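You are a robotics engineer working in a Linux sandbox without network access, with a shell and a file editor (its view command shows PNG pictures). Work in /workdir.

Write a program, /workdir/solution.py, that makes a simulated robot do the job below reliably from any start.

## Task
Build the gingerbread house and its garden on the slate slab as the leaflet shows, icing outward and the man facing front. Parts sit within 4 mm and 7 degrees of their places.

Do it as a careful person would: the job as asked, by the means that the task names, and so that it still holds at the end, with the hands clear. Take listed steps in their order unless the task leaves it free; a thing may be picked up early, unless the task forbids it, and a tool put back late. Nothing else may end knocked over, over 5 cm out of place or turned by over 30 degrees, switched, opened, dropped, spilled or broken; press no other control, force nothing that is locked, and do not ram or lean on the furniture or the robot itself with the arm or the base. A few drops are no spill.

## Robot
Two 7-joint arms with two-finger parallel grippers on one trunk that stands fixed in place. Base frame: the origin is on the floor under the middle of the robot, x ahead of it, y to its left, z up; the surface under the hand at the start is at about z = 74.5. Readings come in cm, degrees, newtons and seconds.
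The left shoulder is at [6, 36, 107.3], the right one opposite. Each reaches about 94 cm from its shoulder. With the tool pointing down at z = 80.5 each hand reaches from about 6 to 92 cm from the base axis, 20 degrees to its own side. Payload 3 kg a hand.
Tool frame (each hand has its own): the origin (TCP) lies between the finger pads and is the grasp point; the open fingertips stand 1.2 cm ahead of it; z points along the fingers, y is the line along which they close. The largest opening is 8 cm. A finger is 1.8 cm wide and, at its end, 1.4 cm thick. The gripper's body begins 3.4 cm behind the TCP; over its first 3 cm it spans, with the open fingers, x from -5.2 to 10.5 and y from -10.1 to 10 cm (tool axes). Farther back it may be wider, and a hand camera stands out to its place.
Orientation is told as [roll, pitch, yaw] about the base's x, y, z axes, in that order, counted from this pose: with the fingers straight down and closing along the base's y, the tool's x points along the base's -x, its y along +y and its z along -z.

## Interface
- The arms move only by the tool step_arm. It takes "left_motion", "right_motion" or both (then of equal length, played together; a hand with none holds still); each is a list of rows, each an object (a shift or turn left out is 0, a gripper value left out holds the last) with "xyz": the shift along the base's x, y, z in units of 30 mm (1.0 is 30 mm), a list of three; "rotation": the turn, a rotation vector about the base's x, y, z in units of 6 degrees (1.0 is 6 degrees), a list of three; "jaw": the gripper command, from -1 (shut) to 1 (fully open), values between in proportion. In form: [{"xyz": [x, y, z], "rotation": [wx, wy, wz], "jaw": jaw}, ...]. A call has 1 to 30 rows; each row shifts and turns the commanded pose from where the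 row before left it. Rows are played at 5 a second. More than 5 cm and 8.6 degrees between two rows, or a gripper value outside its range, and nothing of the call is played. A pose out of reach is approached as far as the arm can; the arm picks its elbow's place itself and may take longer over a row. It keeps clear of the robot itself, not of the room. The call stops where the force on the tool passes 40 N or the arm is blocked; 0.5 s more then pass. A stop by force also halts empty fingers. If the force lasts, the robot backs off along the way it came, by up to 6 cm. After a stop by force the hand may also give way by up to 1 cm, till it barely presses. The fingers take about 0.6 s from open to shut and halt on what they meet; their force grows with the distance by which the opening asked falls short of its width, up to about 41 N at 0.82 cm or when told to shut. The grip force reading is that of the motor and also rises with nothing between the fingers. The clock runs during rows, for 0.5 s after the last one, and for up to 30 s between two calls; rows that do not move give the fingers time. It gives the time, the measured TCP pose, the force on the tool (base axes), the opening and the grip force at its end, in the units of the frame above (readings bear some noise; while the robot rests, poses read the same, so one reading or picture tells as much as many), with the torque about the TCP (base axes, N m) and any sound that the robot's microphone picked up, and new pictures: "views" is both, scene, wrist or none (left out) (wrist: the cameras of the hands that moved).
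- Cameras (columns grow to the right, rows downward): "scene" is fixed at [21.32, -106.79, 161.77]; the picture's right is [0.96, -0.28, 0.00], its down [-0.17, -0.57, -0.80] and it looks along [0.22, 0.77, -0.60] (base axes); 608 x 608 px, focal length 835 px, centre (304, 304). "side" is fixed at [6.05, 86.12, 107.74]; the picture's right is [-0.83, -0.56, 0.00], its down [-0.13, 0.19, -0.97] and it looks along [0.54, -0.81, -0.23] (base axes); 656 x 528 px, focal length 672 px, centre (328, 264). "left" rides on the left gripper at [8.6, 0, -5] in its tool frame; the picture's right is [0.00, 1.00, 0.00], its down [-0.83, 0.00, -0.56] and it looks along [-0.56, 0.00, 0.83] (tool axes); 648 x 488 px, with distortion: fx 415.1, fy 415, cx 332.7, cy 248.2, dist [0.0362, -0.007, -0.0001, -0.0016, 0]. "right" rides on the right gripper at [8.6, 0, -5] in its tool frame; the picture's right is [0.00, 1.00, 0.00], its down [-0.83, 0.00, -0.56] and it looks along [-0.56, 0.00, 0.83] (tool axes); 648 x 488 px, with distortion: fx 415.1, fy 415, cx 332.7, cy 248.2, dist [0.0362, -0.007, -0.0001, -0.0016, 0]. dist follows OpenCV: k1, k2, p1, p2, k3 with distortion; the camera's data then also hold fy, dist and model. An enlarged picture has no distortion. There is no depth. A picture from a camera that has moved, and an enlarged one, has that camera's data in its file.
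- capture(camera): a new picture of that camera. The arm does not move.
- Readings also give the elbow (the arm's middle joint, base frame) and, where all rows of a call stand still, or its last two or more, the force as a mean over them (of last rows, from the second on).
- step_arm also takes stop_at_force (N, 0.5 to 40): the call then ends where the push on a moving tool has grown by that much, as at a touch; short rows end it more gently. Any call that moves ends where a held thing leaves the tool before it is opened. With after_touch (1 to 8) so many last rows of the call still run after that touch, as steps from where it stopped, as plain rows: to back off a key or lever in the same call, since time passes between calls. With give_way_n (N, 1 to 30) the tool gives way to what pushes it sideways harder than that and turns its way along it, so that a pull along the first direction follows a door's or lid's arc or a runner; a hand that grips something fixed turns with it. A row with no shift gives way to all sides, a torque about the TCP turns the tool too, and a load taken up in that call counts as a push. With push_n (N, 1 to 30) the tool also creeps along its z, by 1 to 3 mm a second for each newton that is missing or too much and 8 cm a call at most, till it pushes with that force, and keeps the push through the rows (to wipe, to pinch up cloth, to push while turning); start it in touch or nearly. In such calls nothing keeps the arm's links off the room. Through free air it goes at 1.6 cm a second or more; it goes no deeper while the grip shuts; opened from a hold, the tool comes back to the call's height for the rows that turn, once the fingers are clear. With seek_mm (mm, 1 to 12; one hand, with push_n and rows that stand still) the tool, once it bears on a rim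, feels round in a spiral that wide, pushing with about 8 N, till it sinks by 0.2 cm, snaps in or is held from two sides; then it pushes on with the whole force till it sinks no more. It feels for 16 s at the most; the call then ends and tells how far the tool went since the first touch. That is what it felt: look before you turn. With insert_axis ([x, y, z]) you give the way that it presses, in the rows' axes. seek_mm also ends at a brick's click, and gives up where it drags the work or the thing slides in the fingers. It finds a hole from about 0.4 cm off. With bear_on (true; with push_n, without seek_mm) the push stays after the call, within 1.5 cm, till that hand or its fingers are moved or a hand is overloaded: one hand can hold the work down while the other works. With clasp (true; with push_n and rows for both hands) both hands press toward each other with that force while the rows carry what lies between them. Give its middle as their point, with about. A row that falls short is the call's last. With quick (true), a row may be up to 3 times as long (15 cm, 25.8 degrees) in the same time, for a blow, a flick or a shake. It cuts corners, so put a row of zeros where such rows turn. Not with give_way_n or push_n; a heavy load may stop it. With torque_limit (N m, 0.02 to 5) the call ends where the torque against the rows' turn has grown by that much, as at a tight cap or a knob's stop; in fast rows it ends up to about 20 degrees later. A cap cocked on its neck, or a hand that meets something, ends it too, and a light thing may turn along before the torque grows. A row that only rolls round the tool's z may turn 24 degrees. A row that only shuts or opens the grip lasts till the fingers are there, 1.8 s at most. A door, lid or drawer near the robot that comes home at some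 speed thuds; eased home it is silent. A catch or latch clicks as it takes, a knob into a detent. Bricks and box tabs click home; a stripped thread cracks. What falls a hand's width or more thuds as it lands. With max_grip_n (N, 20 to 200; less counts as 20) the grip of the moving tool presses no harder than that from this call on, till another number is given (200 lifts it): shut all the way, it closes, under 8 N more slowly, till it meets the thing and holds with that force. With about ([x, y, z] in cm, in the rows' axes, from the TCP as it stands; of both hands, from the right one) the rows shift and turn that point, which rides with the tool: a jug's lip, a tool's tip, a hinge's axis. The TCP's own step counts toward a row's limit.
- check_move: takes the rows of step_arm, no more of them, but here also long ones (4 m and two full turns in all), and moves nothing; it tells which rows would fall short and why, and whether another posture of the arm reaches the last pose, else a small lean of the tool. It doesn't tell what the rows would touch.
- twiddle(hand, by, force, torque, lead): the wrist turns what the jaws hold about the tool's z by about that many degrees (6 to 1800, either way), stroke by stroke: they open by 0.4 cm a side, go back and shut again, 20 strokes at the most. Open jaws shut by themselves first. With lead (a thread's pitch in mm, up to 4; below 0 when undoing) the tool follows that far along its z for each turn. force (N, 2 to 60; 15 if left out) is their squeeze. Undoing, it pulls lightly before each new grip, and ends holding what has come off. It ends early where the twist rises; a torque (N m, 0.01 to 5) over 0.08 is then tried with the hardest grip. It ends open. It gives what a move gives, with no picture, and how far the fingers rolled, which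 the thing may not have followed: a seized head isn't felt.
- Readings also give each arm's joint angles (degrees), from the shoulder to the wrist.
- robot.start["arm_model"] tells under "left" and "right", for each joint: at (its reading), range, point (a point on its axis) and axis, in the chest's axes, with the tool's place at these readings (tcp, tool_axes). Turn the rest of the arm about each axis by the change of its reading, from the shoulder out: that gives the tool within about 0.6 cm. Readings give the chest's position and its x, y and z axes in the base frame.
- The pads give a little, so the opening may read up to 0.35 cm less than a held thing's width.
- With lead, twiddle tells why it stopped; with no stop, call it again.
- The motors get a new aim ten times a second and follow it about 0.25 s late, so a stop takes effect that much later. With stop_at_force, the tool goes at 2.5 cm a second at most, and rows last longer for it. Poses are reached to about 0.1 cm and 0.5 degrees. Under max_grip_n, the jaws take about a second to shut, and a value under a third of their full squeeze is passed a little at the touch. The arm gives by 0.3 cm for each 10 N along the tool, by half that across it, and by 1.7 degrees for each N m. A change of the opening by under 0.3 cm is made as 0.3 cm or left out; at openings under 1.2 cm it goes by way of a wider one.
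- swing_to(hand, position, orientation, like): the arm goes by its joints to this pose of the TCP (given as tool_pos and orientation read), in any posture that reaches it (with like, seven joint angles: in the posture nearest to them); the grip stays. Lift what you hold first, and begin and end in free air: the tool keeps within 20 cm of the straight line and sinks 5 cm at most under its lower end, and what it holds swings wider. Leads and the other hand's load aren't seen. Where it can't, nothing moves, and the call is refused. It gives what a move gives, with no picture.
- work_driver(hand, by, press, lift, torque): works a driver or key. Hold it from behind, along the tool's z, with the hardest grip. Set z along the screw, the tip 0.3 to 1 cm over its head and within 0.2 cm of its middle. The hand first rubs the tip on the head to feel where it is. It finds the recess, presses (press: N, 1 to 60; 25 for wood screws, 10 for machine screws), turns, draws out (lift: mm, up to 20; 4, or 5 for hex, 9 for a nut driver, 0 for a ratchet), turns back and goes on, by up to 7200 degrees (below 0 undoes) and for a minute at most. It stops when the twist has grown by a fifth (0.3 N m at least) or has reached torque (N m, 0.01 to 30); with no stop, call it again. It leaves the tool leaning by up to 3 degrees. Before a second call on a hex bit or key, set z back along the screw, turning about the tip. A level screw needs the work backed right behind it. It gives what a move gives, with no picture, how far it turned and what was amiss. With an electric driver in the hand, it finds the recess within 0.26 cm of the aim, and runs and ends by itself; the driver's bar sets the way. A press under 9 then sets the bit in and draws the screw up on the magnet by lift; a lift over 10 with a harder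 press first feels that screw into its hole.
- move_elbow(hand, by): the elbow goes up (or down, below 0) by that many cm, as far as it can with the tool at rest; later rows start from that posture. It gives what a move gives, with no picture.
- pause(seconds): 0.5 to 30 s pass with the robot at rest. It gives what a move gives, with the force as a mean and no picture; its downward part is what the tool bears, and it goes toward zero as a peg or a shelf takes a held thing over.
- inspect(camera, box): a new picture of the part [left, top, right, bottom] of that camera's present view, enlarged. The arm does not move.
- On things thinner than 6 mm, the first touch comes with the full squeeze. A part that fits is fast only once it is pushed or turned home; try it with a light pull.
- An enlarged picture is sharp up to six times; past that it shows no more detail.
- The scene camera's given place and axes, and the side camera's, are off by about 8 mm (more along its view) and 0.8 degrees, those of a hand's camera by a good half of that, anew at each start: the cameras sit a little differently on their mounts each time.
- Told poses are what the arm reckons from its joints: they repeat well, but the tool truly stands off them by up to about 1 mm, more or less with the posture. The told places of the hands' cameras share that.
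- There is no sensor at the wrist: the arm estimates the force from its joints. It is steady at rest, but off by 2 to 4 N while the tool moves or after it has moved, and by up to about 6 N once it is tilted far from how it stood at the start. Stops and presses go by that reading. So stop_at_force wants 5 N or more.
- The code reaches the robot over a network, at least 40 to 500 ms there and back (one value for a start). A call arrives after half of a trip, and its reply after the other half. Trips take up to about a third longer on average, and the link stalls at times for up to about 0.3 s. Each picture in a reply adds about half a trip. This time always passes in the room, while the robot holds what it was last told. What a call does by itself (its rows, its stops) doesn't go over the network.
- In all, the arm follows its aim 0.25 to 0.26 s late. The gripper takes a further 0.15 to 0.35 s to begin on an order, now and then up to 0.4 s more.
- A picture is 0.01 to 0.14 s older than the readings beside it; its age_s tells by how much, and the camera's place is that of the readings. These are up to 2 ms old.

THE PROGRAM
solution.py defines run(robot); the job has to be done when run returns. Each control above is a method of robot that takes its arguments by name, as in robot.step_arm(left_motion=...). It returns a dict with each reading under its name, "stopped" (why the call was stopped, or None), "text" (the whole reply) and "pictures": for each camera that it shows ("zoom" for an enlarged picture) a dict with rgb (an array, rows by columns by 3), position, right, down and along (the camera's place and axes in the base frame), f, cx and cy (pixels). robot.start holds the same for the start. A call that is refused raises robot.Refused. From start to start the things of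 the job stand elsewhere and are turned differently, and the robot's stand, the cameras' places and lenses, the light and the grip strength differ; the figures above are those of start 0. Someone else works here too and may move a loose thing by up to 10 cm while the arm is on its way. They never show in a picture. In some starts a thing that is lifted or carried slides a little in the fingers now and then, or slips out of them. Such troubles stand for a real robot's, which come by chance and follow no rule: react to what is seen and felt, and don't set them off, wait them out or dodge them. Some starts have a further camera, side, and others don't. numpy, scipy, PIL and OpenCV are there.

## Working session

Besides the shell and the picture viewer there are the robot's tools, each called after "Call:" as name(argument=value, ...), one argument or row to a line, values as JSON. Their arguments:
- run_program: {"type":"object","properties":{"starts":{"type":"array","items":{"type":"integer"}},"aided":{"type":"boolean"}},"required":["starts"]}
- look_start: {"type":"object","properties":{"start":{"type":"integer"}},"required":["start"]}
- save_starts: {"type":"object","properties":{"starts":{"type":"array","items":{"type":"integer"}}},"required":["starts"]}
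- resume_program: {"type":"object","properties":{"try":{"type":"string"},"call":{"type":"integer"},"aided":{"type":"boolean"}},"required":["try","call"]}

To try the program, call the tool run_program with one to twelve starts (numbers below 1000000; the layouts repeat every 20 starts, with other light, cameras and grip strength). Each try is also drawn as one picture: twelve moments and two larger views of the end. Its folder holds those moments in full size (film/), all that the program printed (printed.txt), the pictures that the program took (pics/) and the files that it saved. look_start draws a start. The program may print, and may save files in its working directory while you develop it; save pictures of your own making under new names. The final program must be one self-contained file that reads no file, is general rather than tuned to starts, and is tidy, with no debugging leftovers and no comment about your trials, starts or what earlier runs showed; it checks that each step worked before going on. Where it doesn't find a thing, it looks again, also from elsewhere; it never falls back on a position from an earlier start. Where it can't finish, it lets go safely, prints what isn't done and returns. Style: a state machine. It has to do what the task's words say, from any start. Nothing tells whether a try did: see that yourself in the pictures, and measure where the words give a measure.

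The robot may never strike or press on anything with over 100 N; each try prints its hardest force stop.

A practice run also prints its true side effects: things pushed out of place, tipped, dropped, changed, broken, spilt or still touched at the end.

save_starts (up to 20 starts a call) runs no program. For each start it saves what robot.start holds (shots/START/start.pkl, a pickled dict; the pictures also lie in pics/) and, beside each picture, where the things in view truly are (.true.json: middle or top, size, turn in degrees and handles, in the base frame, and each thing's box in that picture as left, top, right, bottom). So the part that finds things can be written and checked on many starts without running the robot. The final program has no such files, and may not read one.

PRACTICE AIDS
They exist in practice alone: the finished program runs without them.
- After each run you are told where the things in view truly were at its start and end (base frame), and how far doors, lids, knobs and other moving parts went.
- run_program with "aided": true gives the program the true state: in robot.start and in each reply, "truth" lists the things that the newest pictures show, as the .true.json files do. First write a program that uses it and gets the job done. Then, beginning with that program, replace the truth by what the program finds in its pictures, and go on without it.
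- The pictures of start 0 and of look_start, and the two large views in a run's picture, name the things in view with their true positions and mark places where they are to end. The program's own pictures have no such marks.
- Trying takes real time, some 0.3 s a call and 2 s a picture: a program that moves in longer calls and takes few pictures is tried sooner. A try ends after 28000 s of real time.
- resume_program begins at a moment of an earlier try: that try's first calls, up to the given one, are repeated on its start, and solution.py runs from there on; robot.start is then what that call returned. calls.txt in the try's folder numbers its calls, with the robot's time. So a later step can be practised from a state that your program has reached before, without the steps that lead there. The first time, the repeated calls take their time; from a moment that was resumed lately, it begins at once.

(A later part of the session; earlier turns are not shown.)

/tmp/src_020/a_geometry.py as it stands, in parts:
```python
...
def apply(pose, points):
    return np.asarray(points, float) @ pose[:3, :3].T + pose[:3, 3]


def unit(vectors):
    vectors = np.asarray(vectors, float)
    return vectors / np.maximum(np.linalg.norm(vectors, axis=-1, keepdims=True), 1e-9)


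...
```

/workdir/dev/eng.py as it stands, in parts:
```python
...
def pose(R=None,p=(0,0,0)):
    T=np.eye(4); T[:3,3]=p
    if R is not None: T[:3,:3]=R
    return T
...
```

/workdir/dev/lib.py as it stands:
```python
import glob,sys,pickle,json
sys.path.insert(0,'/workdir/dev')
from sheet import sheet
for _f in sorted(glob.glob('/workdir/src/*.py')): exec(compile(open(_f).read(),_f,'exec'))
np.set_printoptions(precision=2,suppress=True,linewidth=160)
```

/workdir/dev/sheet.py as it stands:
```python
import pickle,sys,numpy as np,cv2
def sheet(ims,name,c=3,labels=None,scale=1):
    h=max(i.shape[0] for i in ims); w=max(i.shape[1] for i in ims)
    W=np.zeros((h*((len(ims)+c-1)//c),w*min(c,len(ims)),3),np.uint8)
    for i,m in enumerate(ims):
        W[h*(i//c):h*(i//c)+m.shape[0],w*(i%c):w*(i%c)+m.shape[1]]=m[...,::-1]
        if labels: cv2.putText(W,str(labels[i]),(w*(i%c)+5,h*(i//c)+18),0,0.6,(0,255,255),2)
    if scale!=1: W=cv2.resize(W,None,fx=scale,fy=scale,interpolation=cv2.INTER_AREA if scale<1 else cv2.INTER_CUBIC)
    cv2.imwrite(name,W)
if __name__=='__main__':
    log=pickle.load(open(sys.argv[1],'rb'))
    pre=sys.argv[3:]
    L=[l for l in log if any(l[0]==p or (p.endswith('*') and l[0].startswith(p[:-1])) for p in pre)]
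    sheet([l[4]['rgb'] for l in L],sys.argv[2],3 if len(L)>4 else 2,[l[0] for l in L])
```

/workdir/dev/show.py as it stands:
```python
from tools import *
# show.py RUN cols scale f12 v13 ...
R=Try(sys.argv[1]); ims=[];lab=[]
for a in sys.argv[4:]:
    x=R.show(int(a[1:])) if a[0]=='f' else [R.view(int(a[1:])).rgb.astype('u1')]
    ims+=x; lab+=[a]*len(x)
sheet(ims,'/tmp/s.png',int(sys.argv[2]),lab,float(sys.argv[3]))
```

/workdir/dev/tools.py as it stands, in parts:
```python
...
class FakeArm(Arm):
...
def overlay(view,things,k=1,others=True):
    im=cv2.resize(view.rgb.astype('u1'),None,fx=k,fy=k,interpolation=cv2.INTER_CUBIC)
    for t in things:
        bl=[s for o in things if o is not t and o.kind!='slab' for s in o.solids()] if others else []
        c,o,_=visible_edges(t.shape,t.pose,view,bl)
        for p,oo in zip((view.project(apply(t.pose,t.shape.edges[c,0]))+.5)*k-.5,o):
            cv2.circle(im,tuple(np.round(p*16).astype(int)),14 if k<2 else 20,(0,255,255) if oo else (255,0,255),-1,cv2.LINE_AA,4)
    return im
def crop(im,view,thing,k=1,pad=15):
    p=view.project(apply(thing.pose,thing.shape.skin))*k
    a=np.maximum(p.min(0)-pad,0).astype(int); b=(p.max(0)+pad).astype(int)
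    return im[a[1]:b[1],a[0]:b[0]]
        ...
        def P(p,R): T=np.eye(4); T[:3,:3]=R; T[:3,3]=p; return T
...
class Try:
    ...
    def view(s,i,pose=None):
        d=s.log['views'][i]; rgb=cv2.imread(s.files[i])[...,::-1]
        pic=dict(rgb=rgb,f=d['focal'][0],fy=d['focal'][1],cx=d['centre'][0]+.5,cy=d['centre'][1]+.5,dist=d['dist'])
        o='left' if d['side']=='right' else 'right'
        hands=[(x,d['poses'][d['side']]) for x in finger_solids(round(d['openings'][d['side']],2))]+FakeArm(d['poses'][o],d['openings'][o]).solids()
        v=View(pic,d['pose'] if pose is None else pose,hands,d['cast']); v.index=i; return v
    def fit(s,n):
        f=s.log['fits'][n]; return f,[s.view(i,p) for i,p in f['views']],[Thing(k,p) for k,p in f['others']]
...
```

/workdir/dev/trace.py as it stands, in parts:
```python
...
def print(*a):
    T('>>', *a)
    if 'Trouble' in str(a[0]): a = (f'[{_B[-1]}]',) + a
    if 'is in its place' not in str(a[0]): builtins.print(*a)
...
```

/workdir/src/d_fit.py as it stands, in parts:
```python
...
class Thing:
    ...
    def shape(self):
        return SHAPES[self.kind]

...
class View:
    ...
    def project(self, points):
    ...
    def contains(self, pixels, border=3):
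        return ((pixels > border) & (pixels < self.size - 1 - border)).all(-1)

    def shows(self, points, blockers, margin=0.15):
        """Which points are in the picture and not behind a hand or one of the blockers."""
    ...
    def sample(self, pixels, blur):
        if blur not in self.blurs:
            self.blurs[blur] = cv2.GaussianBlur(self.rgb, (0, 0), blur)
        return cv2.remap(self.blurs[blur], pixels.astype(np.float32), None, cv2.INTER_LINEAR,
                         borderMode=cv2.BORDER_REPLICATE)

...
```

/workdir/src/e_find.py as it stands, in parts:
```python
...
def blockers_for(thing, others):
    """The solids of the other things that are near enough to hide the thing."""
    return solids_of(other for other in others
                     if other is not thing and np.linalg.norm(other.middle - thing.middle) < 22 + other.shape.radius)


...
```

```bash
cd /workdir; sed -n 272,480p runs/024_start58/trace.txt | grep -v "slab v" | cut -c1-190
```

```text
release [candy stick] call 376 t 690.4 real 819
check [candy stick] call 378 t 696.7 real 826
   fit#150 stick v[118, 120] agree 0.55 seen 168 [ 0.15  0.04  0.07 -0.02 -0.24  0.27]
>> The candy stick is in its place.
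choose [candy stick] call 381 t 696.7 real 829
locate [right short tree] call 381 t 696.7 real 829
   fit#152 short tree v[122] agree 0.78 seen 143 [-0.17  0.09 -0.01 -0.05  0.14  0.11]
decide [right short tree] call 385 t 704.8 real 838
   transfer right [-0.8   0.    3.85] w 0.7 tilt 0 0 drop 0.05 cost 2.9 11s
reach [right short tree] call 385 t 704.8 real 849
   fit#153 short tree v[123] agree 0.68 seen 68 [ 0.1  -0.01  0.04 -0.15  0.06 -0.01]
grasp [right short tree] call 394 t 733.6 real 869
   fit#154 short tree v[124] agree 0.70 seen 46 [-0.03 -0.09  0.02 -0.02 -0.24  0.2 ]
   closed 0.67
lift [right short tree] call 398 t 737.7 real 875
carry [right short tree] call 399 t 742.6 real 880
   setting right [-0.8  -0.    3.85] w 0.65 tilt 0 0 drop 0.05 cost 0.1 0s
   fit#157 short tree v[125, 127] agree 0.76 seen 135 tool [ 0.12 -0.07 -0.03 -0.13  0.01 -0.2 ]
align [right short tree] call 412 t 766.1 real 930
insert [right short tree] call 413 t 769.4 real 933
   fit#160 short tree v[128, 130] agree 0.66 seen 94 tool [-0.03  0.08 -0.04 -0.1   0.01 -0.28]
release [right short tree] call 419 t 774.8 real 947
check [right short tree] call 421 t 781.2 real 953
   fit#163 short tree v[131, 133] agree 0.75 seen 167 [-0.05  0.04  0.05 -0.08  0.14  0.01]
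>> The right short tree is in its place.
choose [right short tree] call 424 t 781.2 real 956
locate [left short tree] call 424 t 781.2 real 956
   fit#165 short tree v[135] agree 0.80 seen 144 [-0.27 -0.12  0.12  0.25  0.11 -0.54]
decide [left short tree] call 428 t 788.5 real 964
   transfer left [0.86 0.   5.64] w 0.7 tilt 15 15 drop 0.05 cost 3.1 6s
reach [left short tree] call 428 t 788.5 real 970
   fit#166 short tree v[136] agree 0.72 seen 83 [ 0.24  0.12 -0.01  0.15 -0.12 -0.25]
grasp [left short tree] call 433 t 802.1 real 979
   fit#167 short tree v[137] agree 0.69 seen 49 [-0.01  0.04  0.01 -0.03  0.36  0.66]
   closed 0.6
lift [left short tree] call 437 t 806.3 real 985
carry [left short tree] call 438 t 811.1 real 988
   setting left [0.86 0.   5.64] w 0.6 tilt 15 15 drop 0.05 cost 0.2 0s
   fit#170 short tree v[138, 140] agree 0.79 seen 164 tool [ 0.08 -0.04 -0.05  0.1  -0.49  0.07]
align [left short tree] call 448 t 824.1 real 1011
insert [left short tree] call 449 t 827.4 real 1014
   fit#173 short tree v[141, 143] agree 0.74 seen 137 tool [ 0.    0.02 -0.01  0.09 -0.12  0.36]
release [left short tree] call 455 t 832.8 real 1026
check [left short tree] call 457 t 839.4 real 1033
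   fit#176 short tree v[144, 146] agree 0.78 seen 211 [ 0.04  0.06  0.05 -0.07 -0.   -0.36]
>> The left short tree is in its place.
choose [left short tree] call 460 t 839.4 real 1036
locate [right tall tree] call 460 t 839.4 real 1036
   fit#178 tall tree v[148] agree 0.67 seen 156 [ 0.06 -0.24  0.03  1.   -0.86  0.88]
decide [right tall tree] call 464 t 846.9 real 1043
   fetch left [0.06 0.   5.64] w 0.7 tilt 15 False drop 0.0 cost 1.3 15s
reach [right tall tree] call 464 t 846.9 real 1058
   fit#179 tall tree v[149] agree 0.62 seen 63 [ 0.07  0.09  0.   -0.03 -0.1  -0.29]
grasp [right tall tree] call 469 t 871.3 real 1074
   fit#180 tall tree v[150] agree 0.62 seen 47 [ 0.02 -0.06  0.05  0.14  0.23  0.25]
   closed 0.67
lift [right tall tree] call 473 t 875.6 real 1080
carry [right tall tree] call 474 t 880.5 real 1083
put_down [right tall tree] call 474 t 880.5 real 1083
   STOP left stopped in row 13 (left hand): the force on the tool changed by as much as was asked; the  [] [1.5, -1.1, 0.6] left to go [-0.01  0.02 -1.77] w 0.65
search [right tall tree] call 480 t 893.5 real 1101
   fit#185 stick v[151, 152, 153, 154] agree 0.46 seen 158 [-0.1  -0.04 -0.01  0.04 -0.03 -0.02]
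   fit#186 tall tree v[151, 152, 153, 154] agree 0.65 seen 362 [-0.   -0.04 -0.    0.75 -0.03 -0.22]
   fit#187 tall tree v[151, 152, 153, 154] agree 0.69 seen 538 [-0.   -0.    0.06  0.19 -0.46 -0.3 ]
   fit#188 short tree v[151, 152, 153, 154] agree 0.64 seen 68 [ 0.01  0.   -0.   -0.45 -0.61 -0.14]
   fit#189 short tree v[151, 152, 153, 154] agree 0.71 seen 395 [ 0.01 -0.02  0.   -0.01  0.08  0.76]
   fit#190 man v[151, 152, 153, 154] agree 0.71 seen 49 [ 0.04 -0.05  0.05  0.15  1.03  1.07]
   fit#191 man v[151, 152, 153, 154] agree 0.71 seen 49 [ 0.04 -0.05  0.05  0.15  1.03  1.07]
   fit#192 fence v[151, 152, 153, 154] agree 0.00 seen 0 [0. 0. 0. 0. 0. 0.]
choose [right tall tree] call 499 t 929.0 real 1129
locate [right tall tree] call 499 t 929.0 real 1129
   fit#194 tall tree v[156] agree 0.76 seen 159 [ 0.17  0.04 -0.04  0.05  0.02  0.04]
decide [right tall tree] call 503 t 935.7 real 1137
   transfer right [0.   0.   4.95] w 3.6 tilt 0 0 drop 0.05 cost 3.4 9s
reach [right tall tree] call 503 t 935.7 real 1146
   fit#195 tall tree v[157] agree 0.74 seen 178 [-0.25 -0.09  0.02  0.32 -0.46 -0.13]
grasp [right tall tree] call 514 t 968.3 real 1169
   fit#196 tall tree v[158] agree 0.81 seen 154 [ 0.01  0.01  0.08  0.17 -0.19  0.11]
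   closed 3.34
lift [right tall tree] call 518 t 972.4 real 1174
carry [right tall tree] call 519 t 977.0 real 1177
   setting right [-0.   -0.    4.95] w 3.31 tilt 1 0 drop 0.05 cost 0.1 0s
   fit#199 tall tree v[159, 161] agree 0.66 seen 282 tool [ 0.13 -0.   -0.03 -0.19 -0.53 -0.24]
align [right tall tree] call 530 t 998.7 real 1207
insert [right tall tree] call 531 t 1001.8 real 1209
   fit#202 tall tree v[162, 164] agree 0.58 seen 177 tool [ 0.01 -0.02 -0.07 -0.08  0.08  0.06]
release [right tall tree] call 538 t 1011.2 real 1226
check [right tall tree] call 540 t 1017.7 real 1232
   fit#205 tall tree v[165, 167] agree 0.57 seen 258 [ 0.09 -0.02  0.04  0.11  0.03 -0.19]
>> The right tall tree is in its place.
choose [right tall tree] call 543 t 1017.7 real 1235
locate [left tall tree] call 543 t 1017.7 real 1235
   fit#207 tall tree v[169] agree 0.66 seen 154 [ 0.05 -0.22  0.04  1.08  0.29  0.52]
decide [left tall tree] call 549 t 1028.4 real 1245
   transfer left [-0.   -0.    4.95] w 3.6 tilt 0 0 drop 0.05 cost 3.2 6s
reach [left tall tree] call 549 t 1028.4 real 1251
   fit#208 tall tree v[170] agree 0.64 seen 158 [-0.04 -0.   -0.12 -0.14 -0.22 -0.39]
grasp [left tall tree] call 553 t 1041.9 real 1260
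   fit#209 tall tree v[171] agree 0.68 seen 134 [ 0.02 -0.01  0.03  0.03 -0.01 -0.23]
   closed 3.31
lift [left tall tree] call 557 t 1046.3 real 1266
carry [left tall tree] call 558 t 1051.3 real 1268
   setting left [ 0.   -0.    4.95] w 3.31 tilt 0 0 drop 0.05 cost 0.1 0s
   fit#212 tall tree v[172, 174] agree 0.68 seen 264 tool [ 0.18  0.   -0.08  0.17 -0.1   0.07]
align [left tall tree] call 568 t 1065.5 real 1289
insert [left tall tree] call 569 t 1068.7 real 1291
   fit#215 tall tree v[175, 177] agree 0.59 seen 166 tool [-0.02 -0.01 -0.03 -0.17 -0.17 -0.17]
release [left tall tree] call 576 t 1078.1 real 1309
check [left tall tree] call 578 t 1084.6 real 1316
   fit#218 tall tree v[178, 180] agree 0.62 seen 283 [ 0.07 -0.08  0.08 -0.04 -0.04 -0.13]
>> The left tall tree is in its place.
choose [left tall tree] call 581 t 1084.6 real 1319
locate [man] call 581 t 1084.6 real 1319
   fit#220 man v[182] agree 0.70 seen 139 [-0.13 -0.13  0.09  0.22  0.34 -0.22]
   fit#221 man v[182] agree 0.55 seen 88 [-0.2  -0.15  0.13  0.12  0.72 -0.15]
decide [man] call 587 t 1095.3 real 1329
   transfer right [0.   0.   5.65] w 0.7 tilt 0 0 drop 0.05 cost 1.6 1s
reach [man] call 587 t 1095.3 real 1330
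   fit#222 man v[183] agree 0.67 seen 52 [ 0.19  0.02  0.04  0.34 -0.03  0.35]
grasp [man] call 591 t 1103.9 real 1336
   fit#223 man v[184] agree 0.71 seen 54 [-0.03 -0.   -0.01  0.05 -0.04  0.07]
   closed 0.67
lift [man] call 595 t 1108.2 real 1343
carry [man] call 596 t 1113.3 real 1346
   setting right [-0.   -0.    5.65] w 0.67 tilt 1 0 drop 0.05 cost 0.1 0s
   fit#226 man v[185, 187] agree 0.59 seen 152 tool [-0.22  0.07  0.06 -0.16  1.08 -0.92]
align [man] call 612 t 1146.3 real 1405
insert [man] call 613 t 1149.5 real 1408
   STOP right stopped in row 11 (right hand): the force on the tool changed by as much as was asked; the [] [-0.9, -0.3, 0.6] left to go [-0.03  0.   -0.6 ] w 0.67
   fit#229 man v[188, 190] agree 0.60 seen 150 tool [-0.04 -0.04 -0.07  0.13 -0.02  0.13]
   fit#232 man v[191, 193] agree 0.53 seen 126 tool [ 0.05 -0.02  0.05  0.08  0.13  0.14]
release [man] call 624 t 1159.8 real 1447
check [man] call 626 t 1166.6 real 1460
   fit#235 man v[194, 196] agree 0.60 seen 176 [-0.03  0.01  0.16 -0.19  0.15 -0.47]
>> The man is in its place.
choose [man] call 629 t 1166.6 real 1463
locate [fence] call 629 t 1166.6 real 1463
   fit#237 fence v[198] agree 0.90 seen 88 [-0.01 -0.19  0.02  0.37 -0.22  0.46]
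decide [fence] call 634 t 1175.7 real 1471
   fetch right [0.   0.   2.65] w 0.7 tilt 1 False drop 0.0 cost 2.1 12s
reach [fence] call 634 t 1175.7 real 1483
   fit#238 fence v[199] agree 0.77 seen 51 [ 0.04  0.18  0.02  0.11  0.27 -0.46]
grasp [fence] call 637 t 1192.6 real 1495
   fit#239 fence v[200] agree 0.73 seen 46 [ 0.01 -0.01 -0.01 -0.01  0.11  0.22]
   closed 0.65
lift [fence] call 641 t 1196.7 real 1501
carry [fence] call 642 t 1201.6 real 1505
put_down [fence] call 642 t 1201.6 real 1505
   STOP right stopped in row 14 (right hand): the force on the tool changed by as much as was asked; the [] [0.1, -0.1, -0.6] left to go [-0.03 -0.08 -1.79] w 0.65
search [fence] call 655 t 1236.1 real 1566
   fit#244 stick v[201, 202, 203, 204] agree 0.31 seen 86 [-0.04 -0.1  -0.41 -0.11  1.35 -0.65]
   fit#245 tall tree v[201, 202, 203, 204] agree 0.56 seen 404 [-0.03 -0.04  0.   -0.    0.05 -0.06]
   fit#246 tall tree v[201, 202, 203, 204] agree 0.73 seen 62 [ 0.01 -0.   -0.04 -0.01  0.15 -0.36]
   fit#247 man v[201, 202, 203, 204] agree 0.60 seen 364 [ 0.05 -0.06 -0.04  0.25 -0.12 -0.4 ]
   fit#248 man v[201, 202, 203, 204] agree 0.29 seen 318 [ 0.05 -0.06 -0.05  0.41 -0.11 -0.32]
   fit#249 fence v[201, 202, 203, 204] agree 0.78 seen 335 [-0.02 -0.06  0.02 -0.63 -0.33 -0.18]
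choose [fence] call 673 t 1271.5 real 1597
locate [fence] call 673 t 1271.5 real 1597
   fit#251 fence v[206] agree 0.86 seen 104 [ 0.03 -0.04 -0.02 -0.01 -0.5  -0.1 ]
```

```bash
cd /workdir; export PYTHONPATH=dev:/tmp:$PYTHONPATH; python3 dev/show.py 024_start58 4 0.6 v151 v155 v160 v165 v170 v176 v178 v179 v185 v186 v188 v189 v194 v195 v197 v201
```

```text
(no output)
```

View /tmp/s.png

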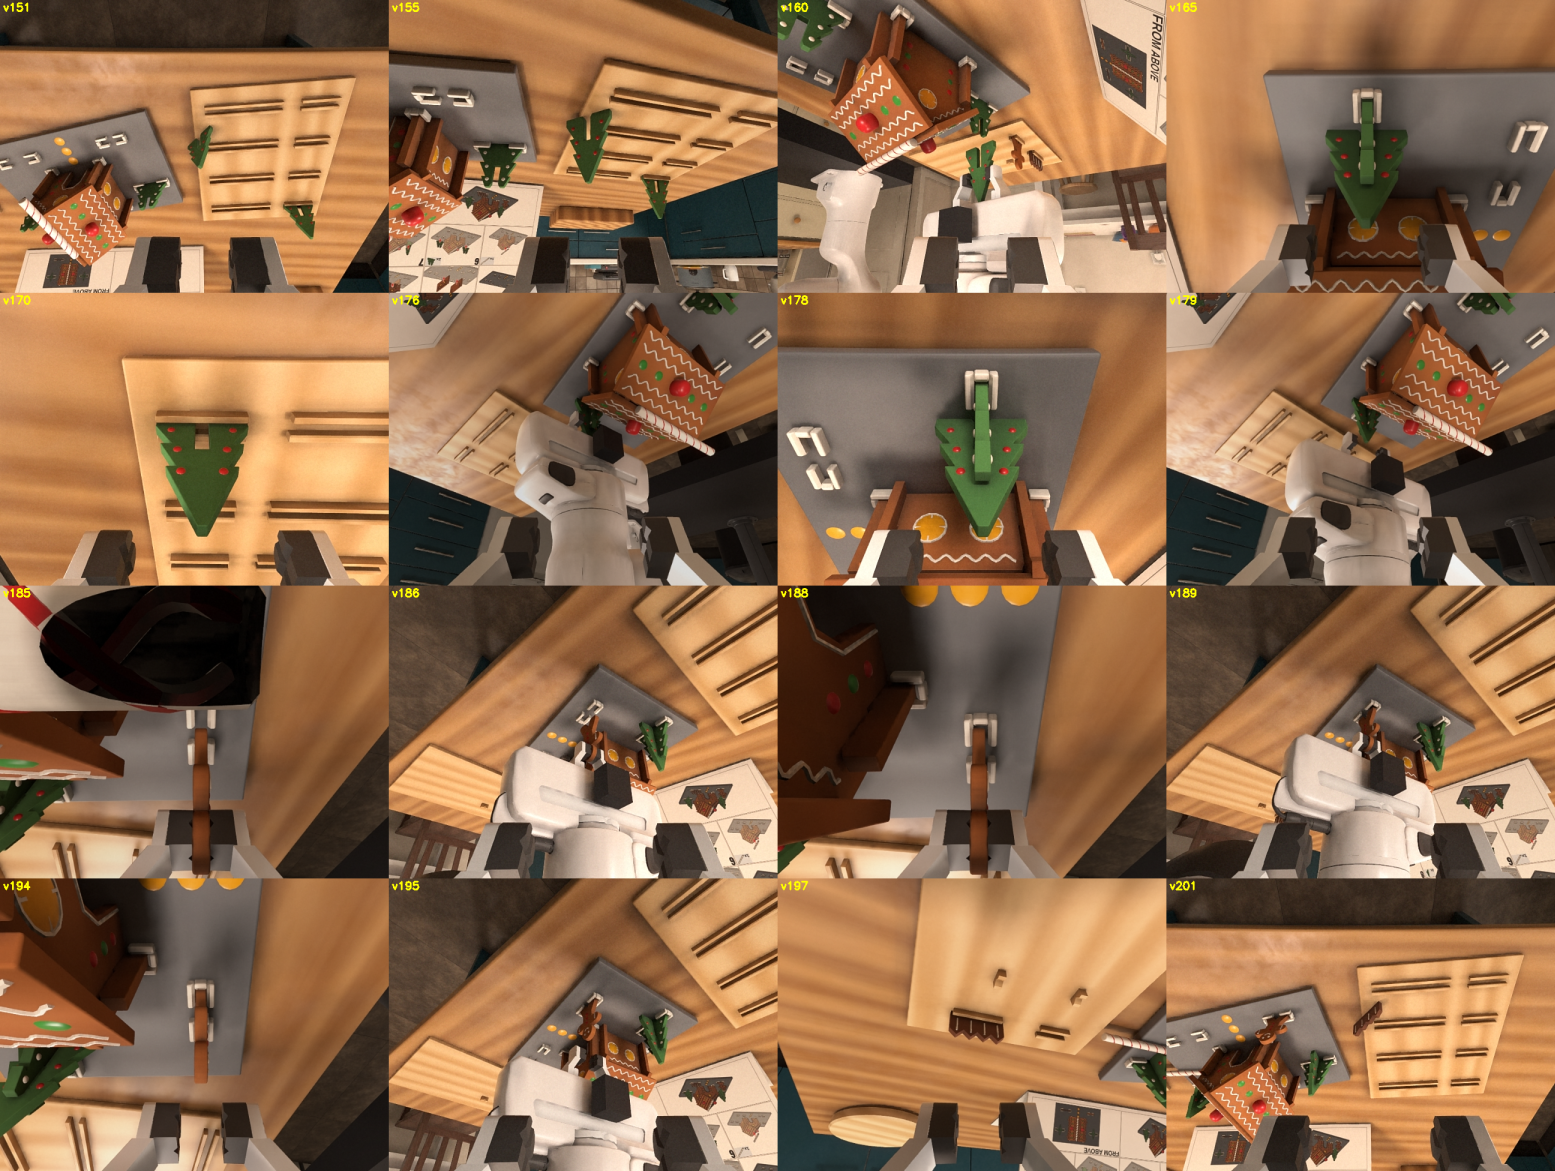

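```bash
cd /workdir; export PYTHONPATH=dev:/tmp:$PYTHONPATH; cat > /tmp/st.py <<'E'
from tools import *
R=Try('024_start58')
f=R.log['fits'][150]; st=Thing('stick',f['result'])
ims=[];lab=[]
for i in list(range(120,183)):
    v=R.view(i)
    p=v.project(apply(st.pose,st.shape.skin))
    loc=(apply(st.pose,st.shape.skin)-v.eye)@v.pose[:3,2]
    if v.contains(p).mean()>0.6 and loc.min()>3:
        im=overlay(v,[st],1,False); c=crop(im,v,st,1,70)
        ims.append(cv2.resize(c,(380,300))); lab.append(f"v{i} call {R.log['views'][i]['call']}")
sheet(ims,'/tmp/s.png',4,lab,1)
E
python3 /tmp/st.py; cat runs/024_start58/printed.txt; sed -n 495,535p runs/024_start58/calls.txt | cut -c1-220
```

```text
stopover for left wall
stopover for right tall tree
stopover for fence
[drag] Trouble: the stick is no longer where it was
[decide] Trouble: no grip fits the stick
The house and its garden are built.
495 921.8 s swing_to
496 922.1 s capture
497 925.7 s swing_to
498 929.0 s swing_to
499 929.4 s capture
500 934.2 s swing_to
501 935.7 s swing_to
502 936.1 s capture
503 936.6 s inspect
504 948.6 s step_arm
505 950.6 s swing_to
506 952.4 s swing_to
507 954.3 s swing_to
508 956.2 s swing_to
509 959.0 s swing_to
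510 960.9 s swing_to
511 962.8 s swing_to
512 965.5 s swing_to
513 968.3 s step_arm
514 968.6 s capture
515 970.0 s step_arm
516 972.4 s step_arm
517 972.8 s capture
518 975.0 s step_arm
519 977.0 s step_arm
520 979.2 s step_arm
521 981.4 s swing_to
522 983.5 s swing_to
523 989.9 s step_arm
524 992.1 s swing_to
525 994.5 s swing_to
526 996.9 s swing_to
527 998.7 s swing_to
528 999.0 s capture
529 999.6 s capture
530 1000.1 s inspect
531 1001.8 s step_arm
532 1002.8 s step_arm
533 1005.8 s step_arm
534 1009.3 s step_arm
535 1011.2 s step_arm
```

View /tmp/s.png

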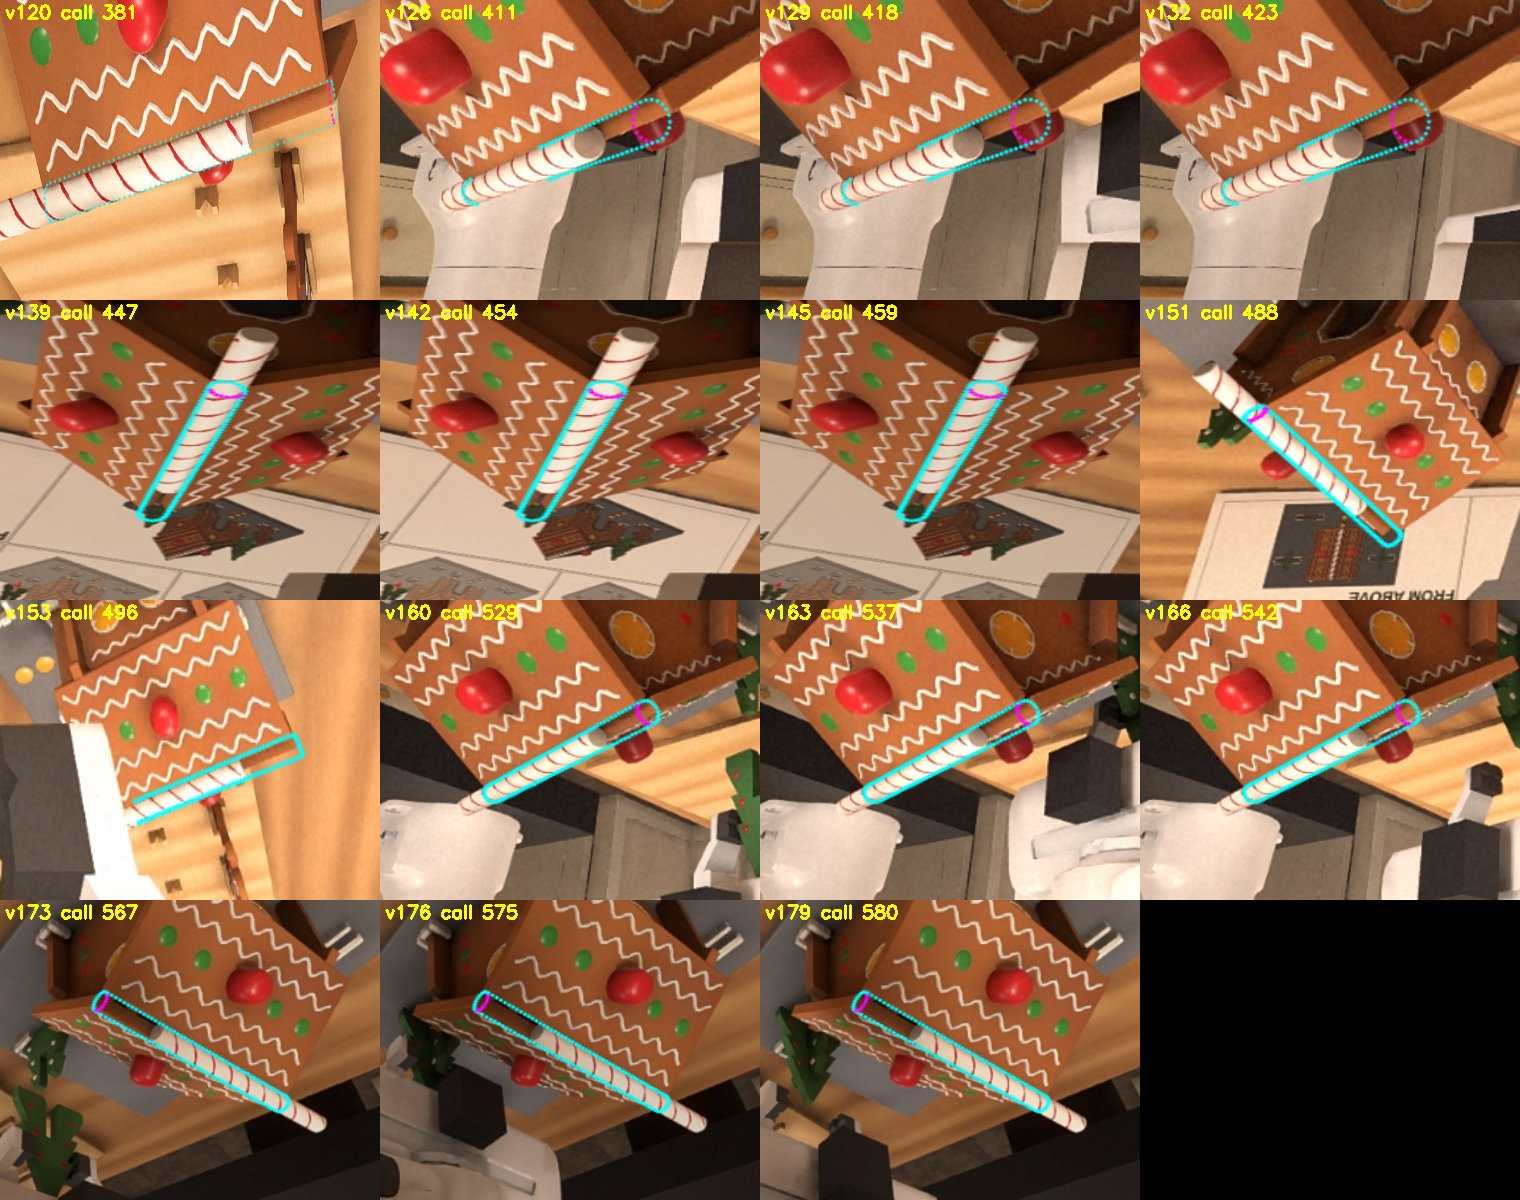

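```bash
cd /workdir; export PYTHONPATH=dev:/tmp:$PYTHONPATH; python3 dev/show.py 024_start58 3 0.8 f133 f134 f135 f138 f147 f150; sed -n 40,66p runs/024_start58/trace.txt | cut -c1-200; sed -n 241,247p runs/024_start58/trace.txt | cut -c1-200; grep -h -A12 '"candy stick"' shots/18/pics/000_scene.true.json | head -30
```

```text
lift [left wall] call 76 t 170.7 real 182
carry [left wall] call 77 t 175.6 real 186
put_down [left wall] call 77 t 175.6 real 186
   STOP left stopped in row 13 (left hand): the force on the tool changed by as much as was asked; the  [] [1.5, 0.7, -0.8] left to go [-0.05 -0.   -0.98] w 0.67
search [left wall] call 84 t 192.4 real 210
   fit#28 slab v[20] agree 0.67 seen 581 [ 0.02 -0.07 -0.06 -0.01  0.06 -0.02]
   fit#29 slab v[21] agree 0.71 seen 822 [-0.03 -0.06 -0.08  0.05 -0.06 -0.  ]
   fit#30 slab v[22] agree 0.67 seen 781 [-0.03 -0.15 -0.04 -0.01 -0.09 -0.02]
   fit#31 slab v[23] agree 0.64 seen 508 [-0.   -0.03 -0.07 -0.03 -0.   -0.04]
   fit#32 door gable v[20, 21, 22, 23] agree 0.64 seen 417 [-0.07  0.18 -0.08  0.03 -0.19  0.29]
   fit#33 door gable v[20, 21, 22, 23] agree 0.21 seen 538 [-0.07  0.18 -0.08  0.02 -0.22  0.31]
   fit#34 plain gable v[20, 21, 22, 23] agree 0.65 seen 428 [-0.14  0.21  0.06  0.13 -0.    0.2 ]
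   fit#35 plain gable v[20, 21, 22, 23] agree 0.25 seen 395 [-0.15  0.21  0.05  0.07  0.04  0.21]
   fit#36 tall tree v[20, 21, 22, 23] agree 0.62 seen 61 [-0.28  0.16  0.14 -0.86  1.05 -2.84]
   fit#37 tall tree v[20, 21, 22, 23] agree 0.69 seen 126 [-0.22  0.2   0.18 -0.74 -0.18 -0.08]
   fit#38 man v[20, 21, 22, 23] agree 0.83 seen 33 [ 0.04 -0.04  0.01 -0.28  1.23 -0.02]
   fit#39 man v[20, 21, 22, 23] agree 0.70 seen 33 [ 0.04 -0.04  0.01 -0.28  1.23 -0.01]
   fit#40 short tree v[20, 21, 22, 23] agree 0.00 seen 0 [0. 0. 0. 0. 0. 0.]
   fit#41 short tree v[20, 21, 22, 23] agree 0.59 seen 12 [ 0.03 -0.21 -0.1   0.2   0.67  1.5 ]
   fit#42 wall v[20, 21, 22, 23] agree 0.74 seen 177 [-0.18  0.2   0.1   0.09  0.28  0.17]
   fit#43 wall v[20, 21, 22, 23] agree 0.21 seen 258 [-0.18  0.2   0.09  0.07  0.25  0.17]
   fit#44 wall v[20, 21, 22, 23] agree 0.71 seen 752 [-0.05  0.05 -0.09 -0.21 -0.02  0.03]
   fit#45 wall v[20, 21, 22, 23] agree 0.26 seen 639 [-0.05  0.05 -0.08 -0.2  -0.09  0.02]
   fit#46 fence v[20, 21, 22, 23] agree 0.00 seen 0 [0. 0. 0. 0. 0. 0.]
   fit#47 stick v[20, 21, 22, 23] agree 0.58 seen 126 [-0.09  0.07 -0.05 -0.36 -0.06  0.73]
   fit#48 roof v[20, 21, 22, 23] agree 0.87 seen 11 [-0.   -0.03  0.03 -0.14 -0.29 -0.15]
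   fit#49 roof v[20, 21, 22, 23] agree 0.93 seen 18 [ 0.02 -0.09  0.07  0.61 -0.49 -0.36]
locate [candy stick] call 341 t 639.0 real 752
   fit#132 slab v[102, 103] agree 0.66 seen 73 [ 0.    0.06 -0.05  0.01 -0.01  0.01]
   fit#133 stick v[103] agree 0.53 seen 122 [-0.04 -0.35 -0.09 -0.22 -0.84  0.03]
decide [candy stick] call 344 t 644.4 real 758
   transfer right [-0.   3.   0.8] w 1.0 tilt 1 0 drop 0.35 cost 4.3 1s
reach [candy stick] call 344 t 644.4 real 759
   fit#134 stick v[104] agree 0.67 seen 106 [ 0.09 -0.07  0.   -0.05 -0.   -0.02]
{"time_s": 0.0, "things": [{"name": "slate slab", "centre": [54.4, -6.9, 75.6], "size": [31.0, 21.0, 2.2], "yaw": -76.0, "tilt": 0, "foot_top_z": [74.5, 76.7], "box": [229, 299, 410, 447]}, {"name": "gingerbread wall", "centre": [40.1, 20.7, 78.3], "size": [12.4, 0.7, 6.0], "yaw": -86.0, "tilt": 0, "foot_top_z": [75.3, 81.3], "box": [377, 252, 425, 290]}, {"name": "gingerbread door gable", "centre": [54.6, 21.8, 80.9], "size": [13.3, 0.7, 11.2], "yaw": -86.0, "tilt": 0, "foot_top_z": [75.3, 86.5], "box": [415, 285, 469, 333]}, {"name": "short biscuit tree", "centre": [39.2, 32.2, 78.3], "size": [5.6, 0.7, 6.0], "yaw": -86.0, "tilt": 0, "foot_top_z": [75.3, 81.3], "box": [428, 243, 448, 268]}, {"name": "tall biscuit tree", "centre": [53.7, 33.3, 79.3], "size": [5.6, 0.7, 8.0], "yaw": -86.0, "tilt": 0, "foot_top_z": [75.3, 83.3], "box": [468, 277, 491, 307]}, {"name": "gingerbread roof", "centre": [42.6, -33.9, 76.4], "size": [7.2, 13.0, 2.3], "yaw": -86.0, "tilt": 0, "foot_top_z": [75.3, 77.6], "box": [149, 337, 204, 398]}, {"name": "gingerbread wall", "centre": [47.1, 21.3, 78.3], "size": [12.4, 0.7, 6.0], "yaw": -86.0, "tilt": 0, "foot_top_z": [75.3, 81.3], "box": [395, 271, 445, 310]}, {"name": "gingerbread plain gable", "centre":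 [62.5, 22.4, 80.9], "size": [13.3, 0.7, 11.2], "yaw": -86.0, "tilt": 0, "foot_top_z": [75.3, 86.5], "box": [438, 310, 496, 359]}, {"name": "short biscuit tree", "centre": [46.2, 32.7, 78.3], "size": [5.6, 0.7, 6.0], "yaw": -86.0, "tilt": 0, "foot_top_z": [75.3, 81.3], "box": [447, 261, 468, 285]}, {"name": "tall biscuit tree", "centre": [61.7, 33.9, 79.3], "size": [5.6, 0.7, 8.0], "yaw": -86.0, "tilt": 0, "foot_top_z": [75.3, 83.3], "box": [493, 300, 517, 332]}, {"name": "gingerbread roof", "centre": [43.8, -49.2, 76.4], "size": [7.2, 13.0, 2.3], "yaw": 169.0, "tilt": 0, "foot_top_z": [75.3, 77.6], "box": [64, 375, 136, 421]}, {"name": "gingerbread man", "centre": [60.6, -33.2, 78.6], "size": [4.8, 0.7, 6.6], "yaw": -86.0, "tilt": 0, "foot_top_z": [75.3, 81.9], "box": [189, 418, 216, 444]}, {"name": "chocolate biscuit fence", "centre": [61.3, -43.2, 77.0], "size": [6.4, 0.7, 3.4], "yaw": -86.0, "tilt": 0, "foot_top_z": [75.3, 78.7], "box": [131, 448, 171, 473]}, {"name": "candy stick", "centre": [54.5, -38.6, 76.6], "size": [1.0, 1.0, 13.0], "yaw": 5.0, "tilt": 90, "foot_top_z": [76.1, 77.1], "box": [132, 403, 201, 437]}, {"name": "second biscuit board", "centre": [50.0, -39.9, 75.4], "size": [24.0, 30.0, 1.8], "yaw": -86.0, "tilt": 0, "foot_top_z": [74.5, 76.3], "box": [76, 331, 245, 506]}, {"name": "first biscuit board", "centre": [51.3, 25.6, 75.3], "size": [24.0, 30.0, 1.6], "yaw": -86.0, "tilt": 0, "foot_top_z": [74.5, 76.1], "box": [363, 254, 531, 377]}]}
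```

View /tmp/s.png

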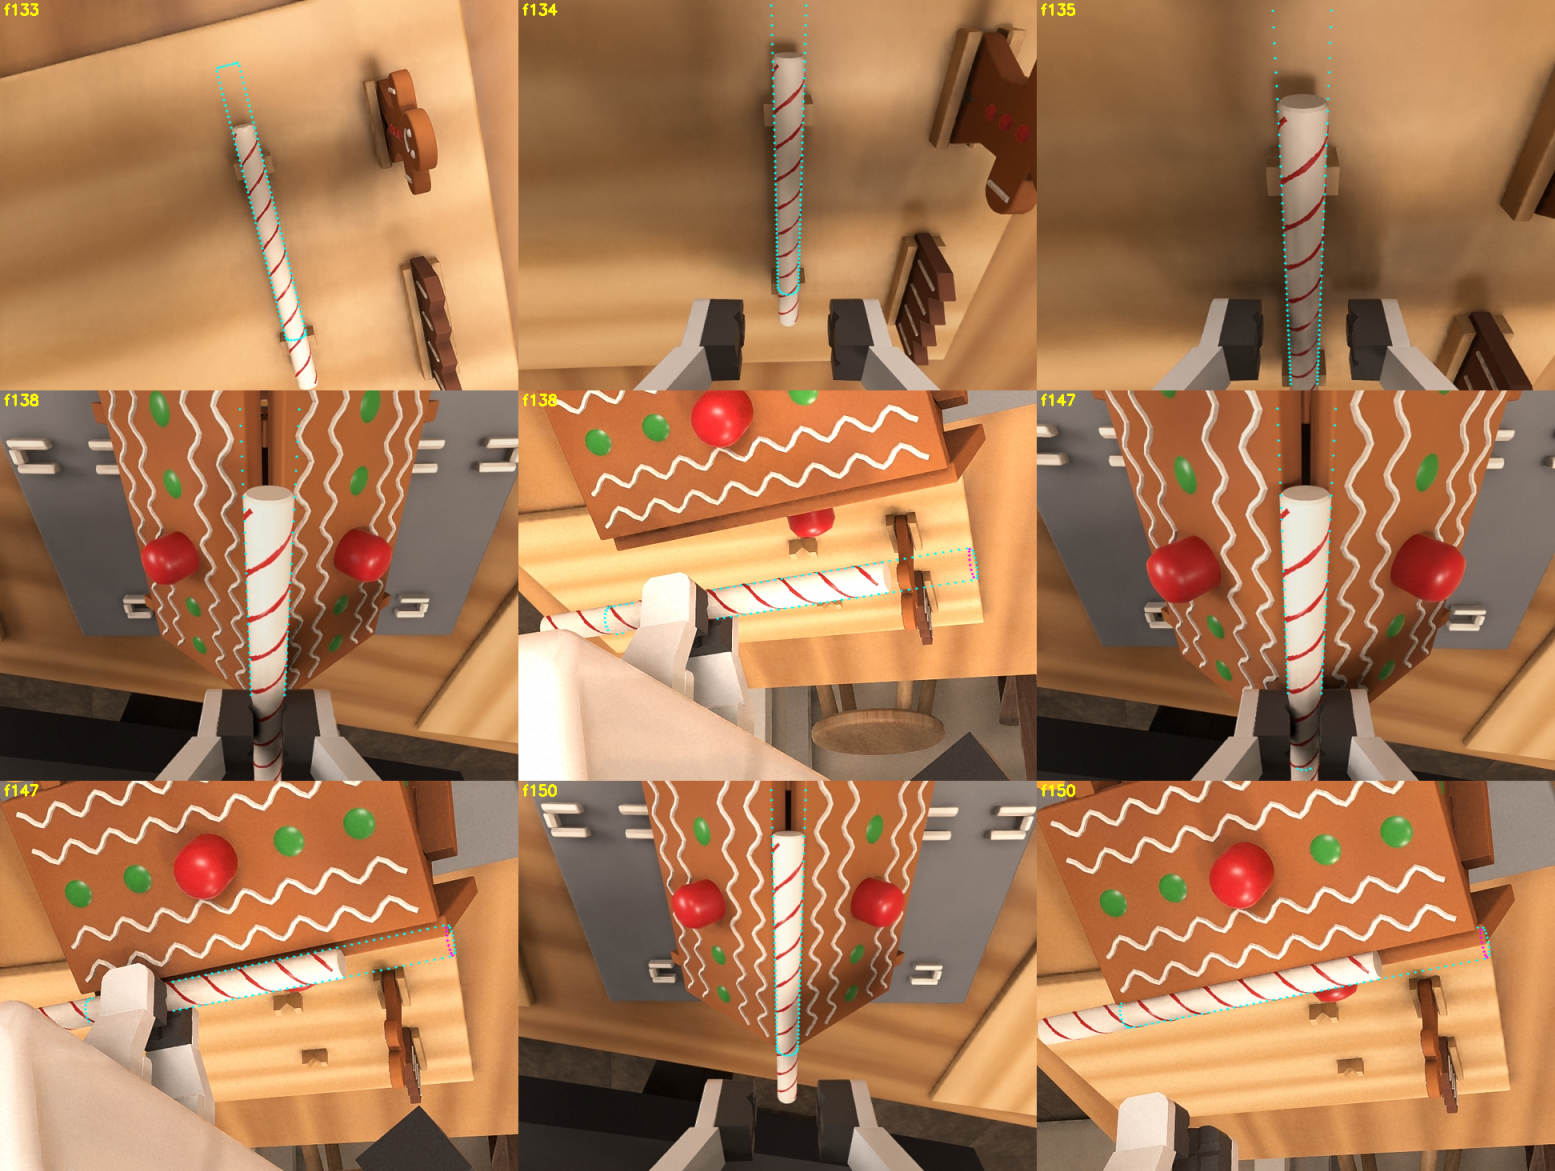

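```bash
cd /workdir; ls runs | tr '\n' ' '; echo; ls runs/*/log.pkl | wc -l; du -sh runs; df -h /workdir | tail -1; cat dev/lib.py; ls runs/024_start58/film runs/024_start58/pics | head -30
```

```text
002_start0 003_start0 004_start0 005_start0 006_start0 007_start1 007_start7 008_start0 009_start0 009_start1 010_start2 010_start3 010_start4 010_start5 010_start6 010_start7 011_start2 011_start3 011_start4 011_start5 012_start10 012_start11 012_start12 012_start13 012_start14 012_start15 012_start16 012_start17 012_start18 012_start19 012_start8 012_start9 013_start13 014_start11 014_start13 014_start14 014_start16 014_start17 014_start18 014_start19 014_start21 014_start22 014_start23 014_start24 014_start27 015_start27 016_start14 016_start16 016_start20 016_start23 016_start24 016_start25 016_start26 016_start27 016_start28 016_start29 016_start30 016_start31 017_start23 018_start16 018_start20 018_start24 018_start26 018_start28 018_start29 019_start0 019_start1 019_start10 019_start11 019_start2 019_start3 019_start4 019_start5 019_start6 019_start7 019_start8 019_start9 020_start32 020_start33 020_start34 020_start35 020_start36 020_start37 020_start38 020_start39 020_start40 020_start41 020_start42 020_start43 021_start37 022_start37 023_start17 024_start52 024_start55 024_start56 024_start58 
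90
6.8G	runs
/dev/vda        252G  8.4G   73G  11% /
import glob,sys,pickle,json
sys.path.insert(0,'/workdir/dev')
from sheet import sheet
for _f in sorted(glob.glob('/workdir/src/*.py')): exec(compile(open(_f).read(),_f,'exec'))
np.set_printoptions(precision=2,suppress=True,linewidth=160)
runs/024_start58/film:
00_0s.png
01_43s.png
02_92s.png
03_166s.png
04_265s.png
05_366s.png
06_564s.png
07_774s.png
08_959s.png
09_1122s.png
10_1393s.png
11_1611s.png

runs/024_start58/pics:
000_left.json
000_left.png
000_right.json
000_right.png
000_scene.json
000_scene.png
000_side.json
000_side.png
007_left.json
007_left.png
011_left.json
011_left.png
015_left.json
015_left.png
020_left.json
```

```bash
cd /workdir; export PYTHONPATH=dev:/tmp:$PYTHONPATH; cat > /tmp/st2.py <<'E'
from tools import *
# collect all stick fits, with unrolled strips
out=[]
for d in sorted(glob.glob('/workdir/runs/0[12][0-9]_*')):
    n=d.split('/')[-1]
    if n[:3] not in ('016','018','019','020','024'): continue
    try: R=Try(n)
    except Exception as e: print(n,e); continue
    for k,f in enumerate(R.log['fits']):
        if f.get('kind')=='stick': out.append((n,k,R.log['views'][f['views'][0][0]]['state'],round(f['merit'],2)))
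pickle.dump(out,open('/tmp/stickfits.pkl','wb')); print(len(out), Counter(o[2] for o in out))
E
python3 /tmp/st2.py
cat > /tmp/st3.py <<'E'
from tools import *
L=pickle.load(open('/tmp/stickfits.pkl','rb'))
import random; random.seed(int(sys.argv[1])); L=random.sample(L,26)
rows=[]
for n,k,state,m in L:
    R=Try(n); f,V,O=R.fit(k); th=Thing('stick',f['result'])
    for v in V[:2]:
        t=np.arange(-11,11,0.04); P=apply(th.pose,np.outer(t,(0,1,0)))
        across=unit(np.cross(th.pose[:3,1],P-v.eye))
        G=P[None]+np.arange(-1,1.01,0.05)[:,None,None]*across[None]
        im=v.sample(v.project(G),0.6).astype('u1')
        sh=v.shows(P+0.6*unit(v.eye-P),blockers_for(th,O))
        im[:3]=np.where(sh[:,None],(0,255,0),(0,0,0)); im[:,[int(4.5/.04),int(17.5/.04)]]=(0,255,255)
        cv2.putText(im,f'{n} {k} {state} {m}',(2,36),0,0.4,(255,255,0),1)
        rows.append(np.pad(im,((2,2),(2,2),(0,0))))
while len(rows)%2: rows.append(rows[0]*0)
h=len(rows)//2
cv2.imwrite('/tmp/s.png',np.hstack([np.vstack(rows[:h]),np.vstack(rows[h:])])[...,::-1])
E
python3 /tmp/st3.py 1
```

```text
Traceback (most recent call last):
  File "/tmp/st2.py", line 10, in <module>
    if f.get('kind')=='stick': out.append((n,k,R.log['views'][f['views'][0][0]]['state'],round(f['merit'],2)))
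                                                              ~~~~~~~~~~^^^
IndexError: list index out of range
Traceback (most recent call last):
  File "/tmp/st3.py", line 2, in <module>
    L=pickle.load(open('/tmp/stickfits.pkl','rb'))
                  ~~~~^^^^^^^^^^^^^^^^^^^^^^^^^^^
FileNotFoundError: [Errno 2] No such file or directory: '/tmp/stickfits.pkl'
```

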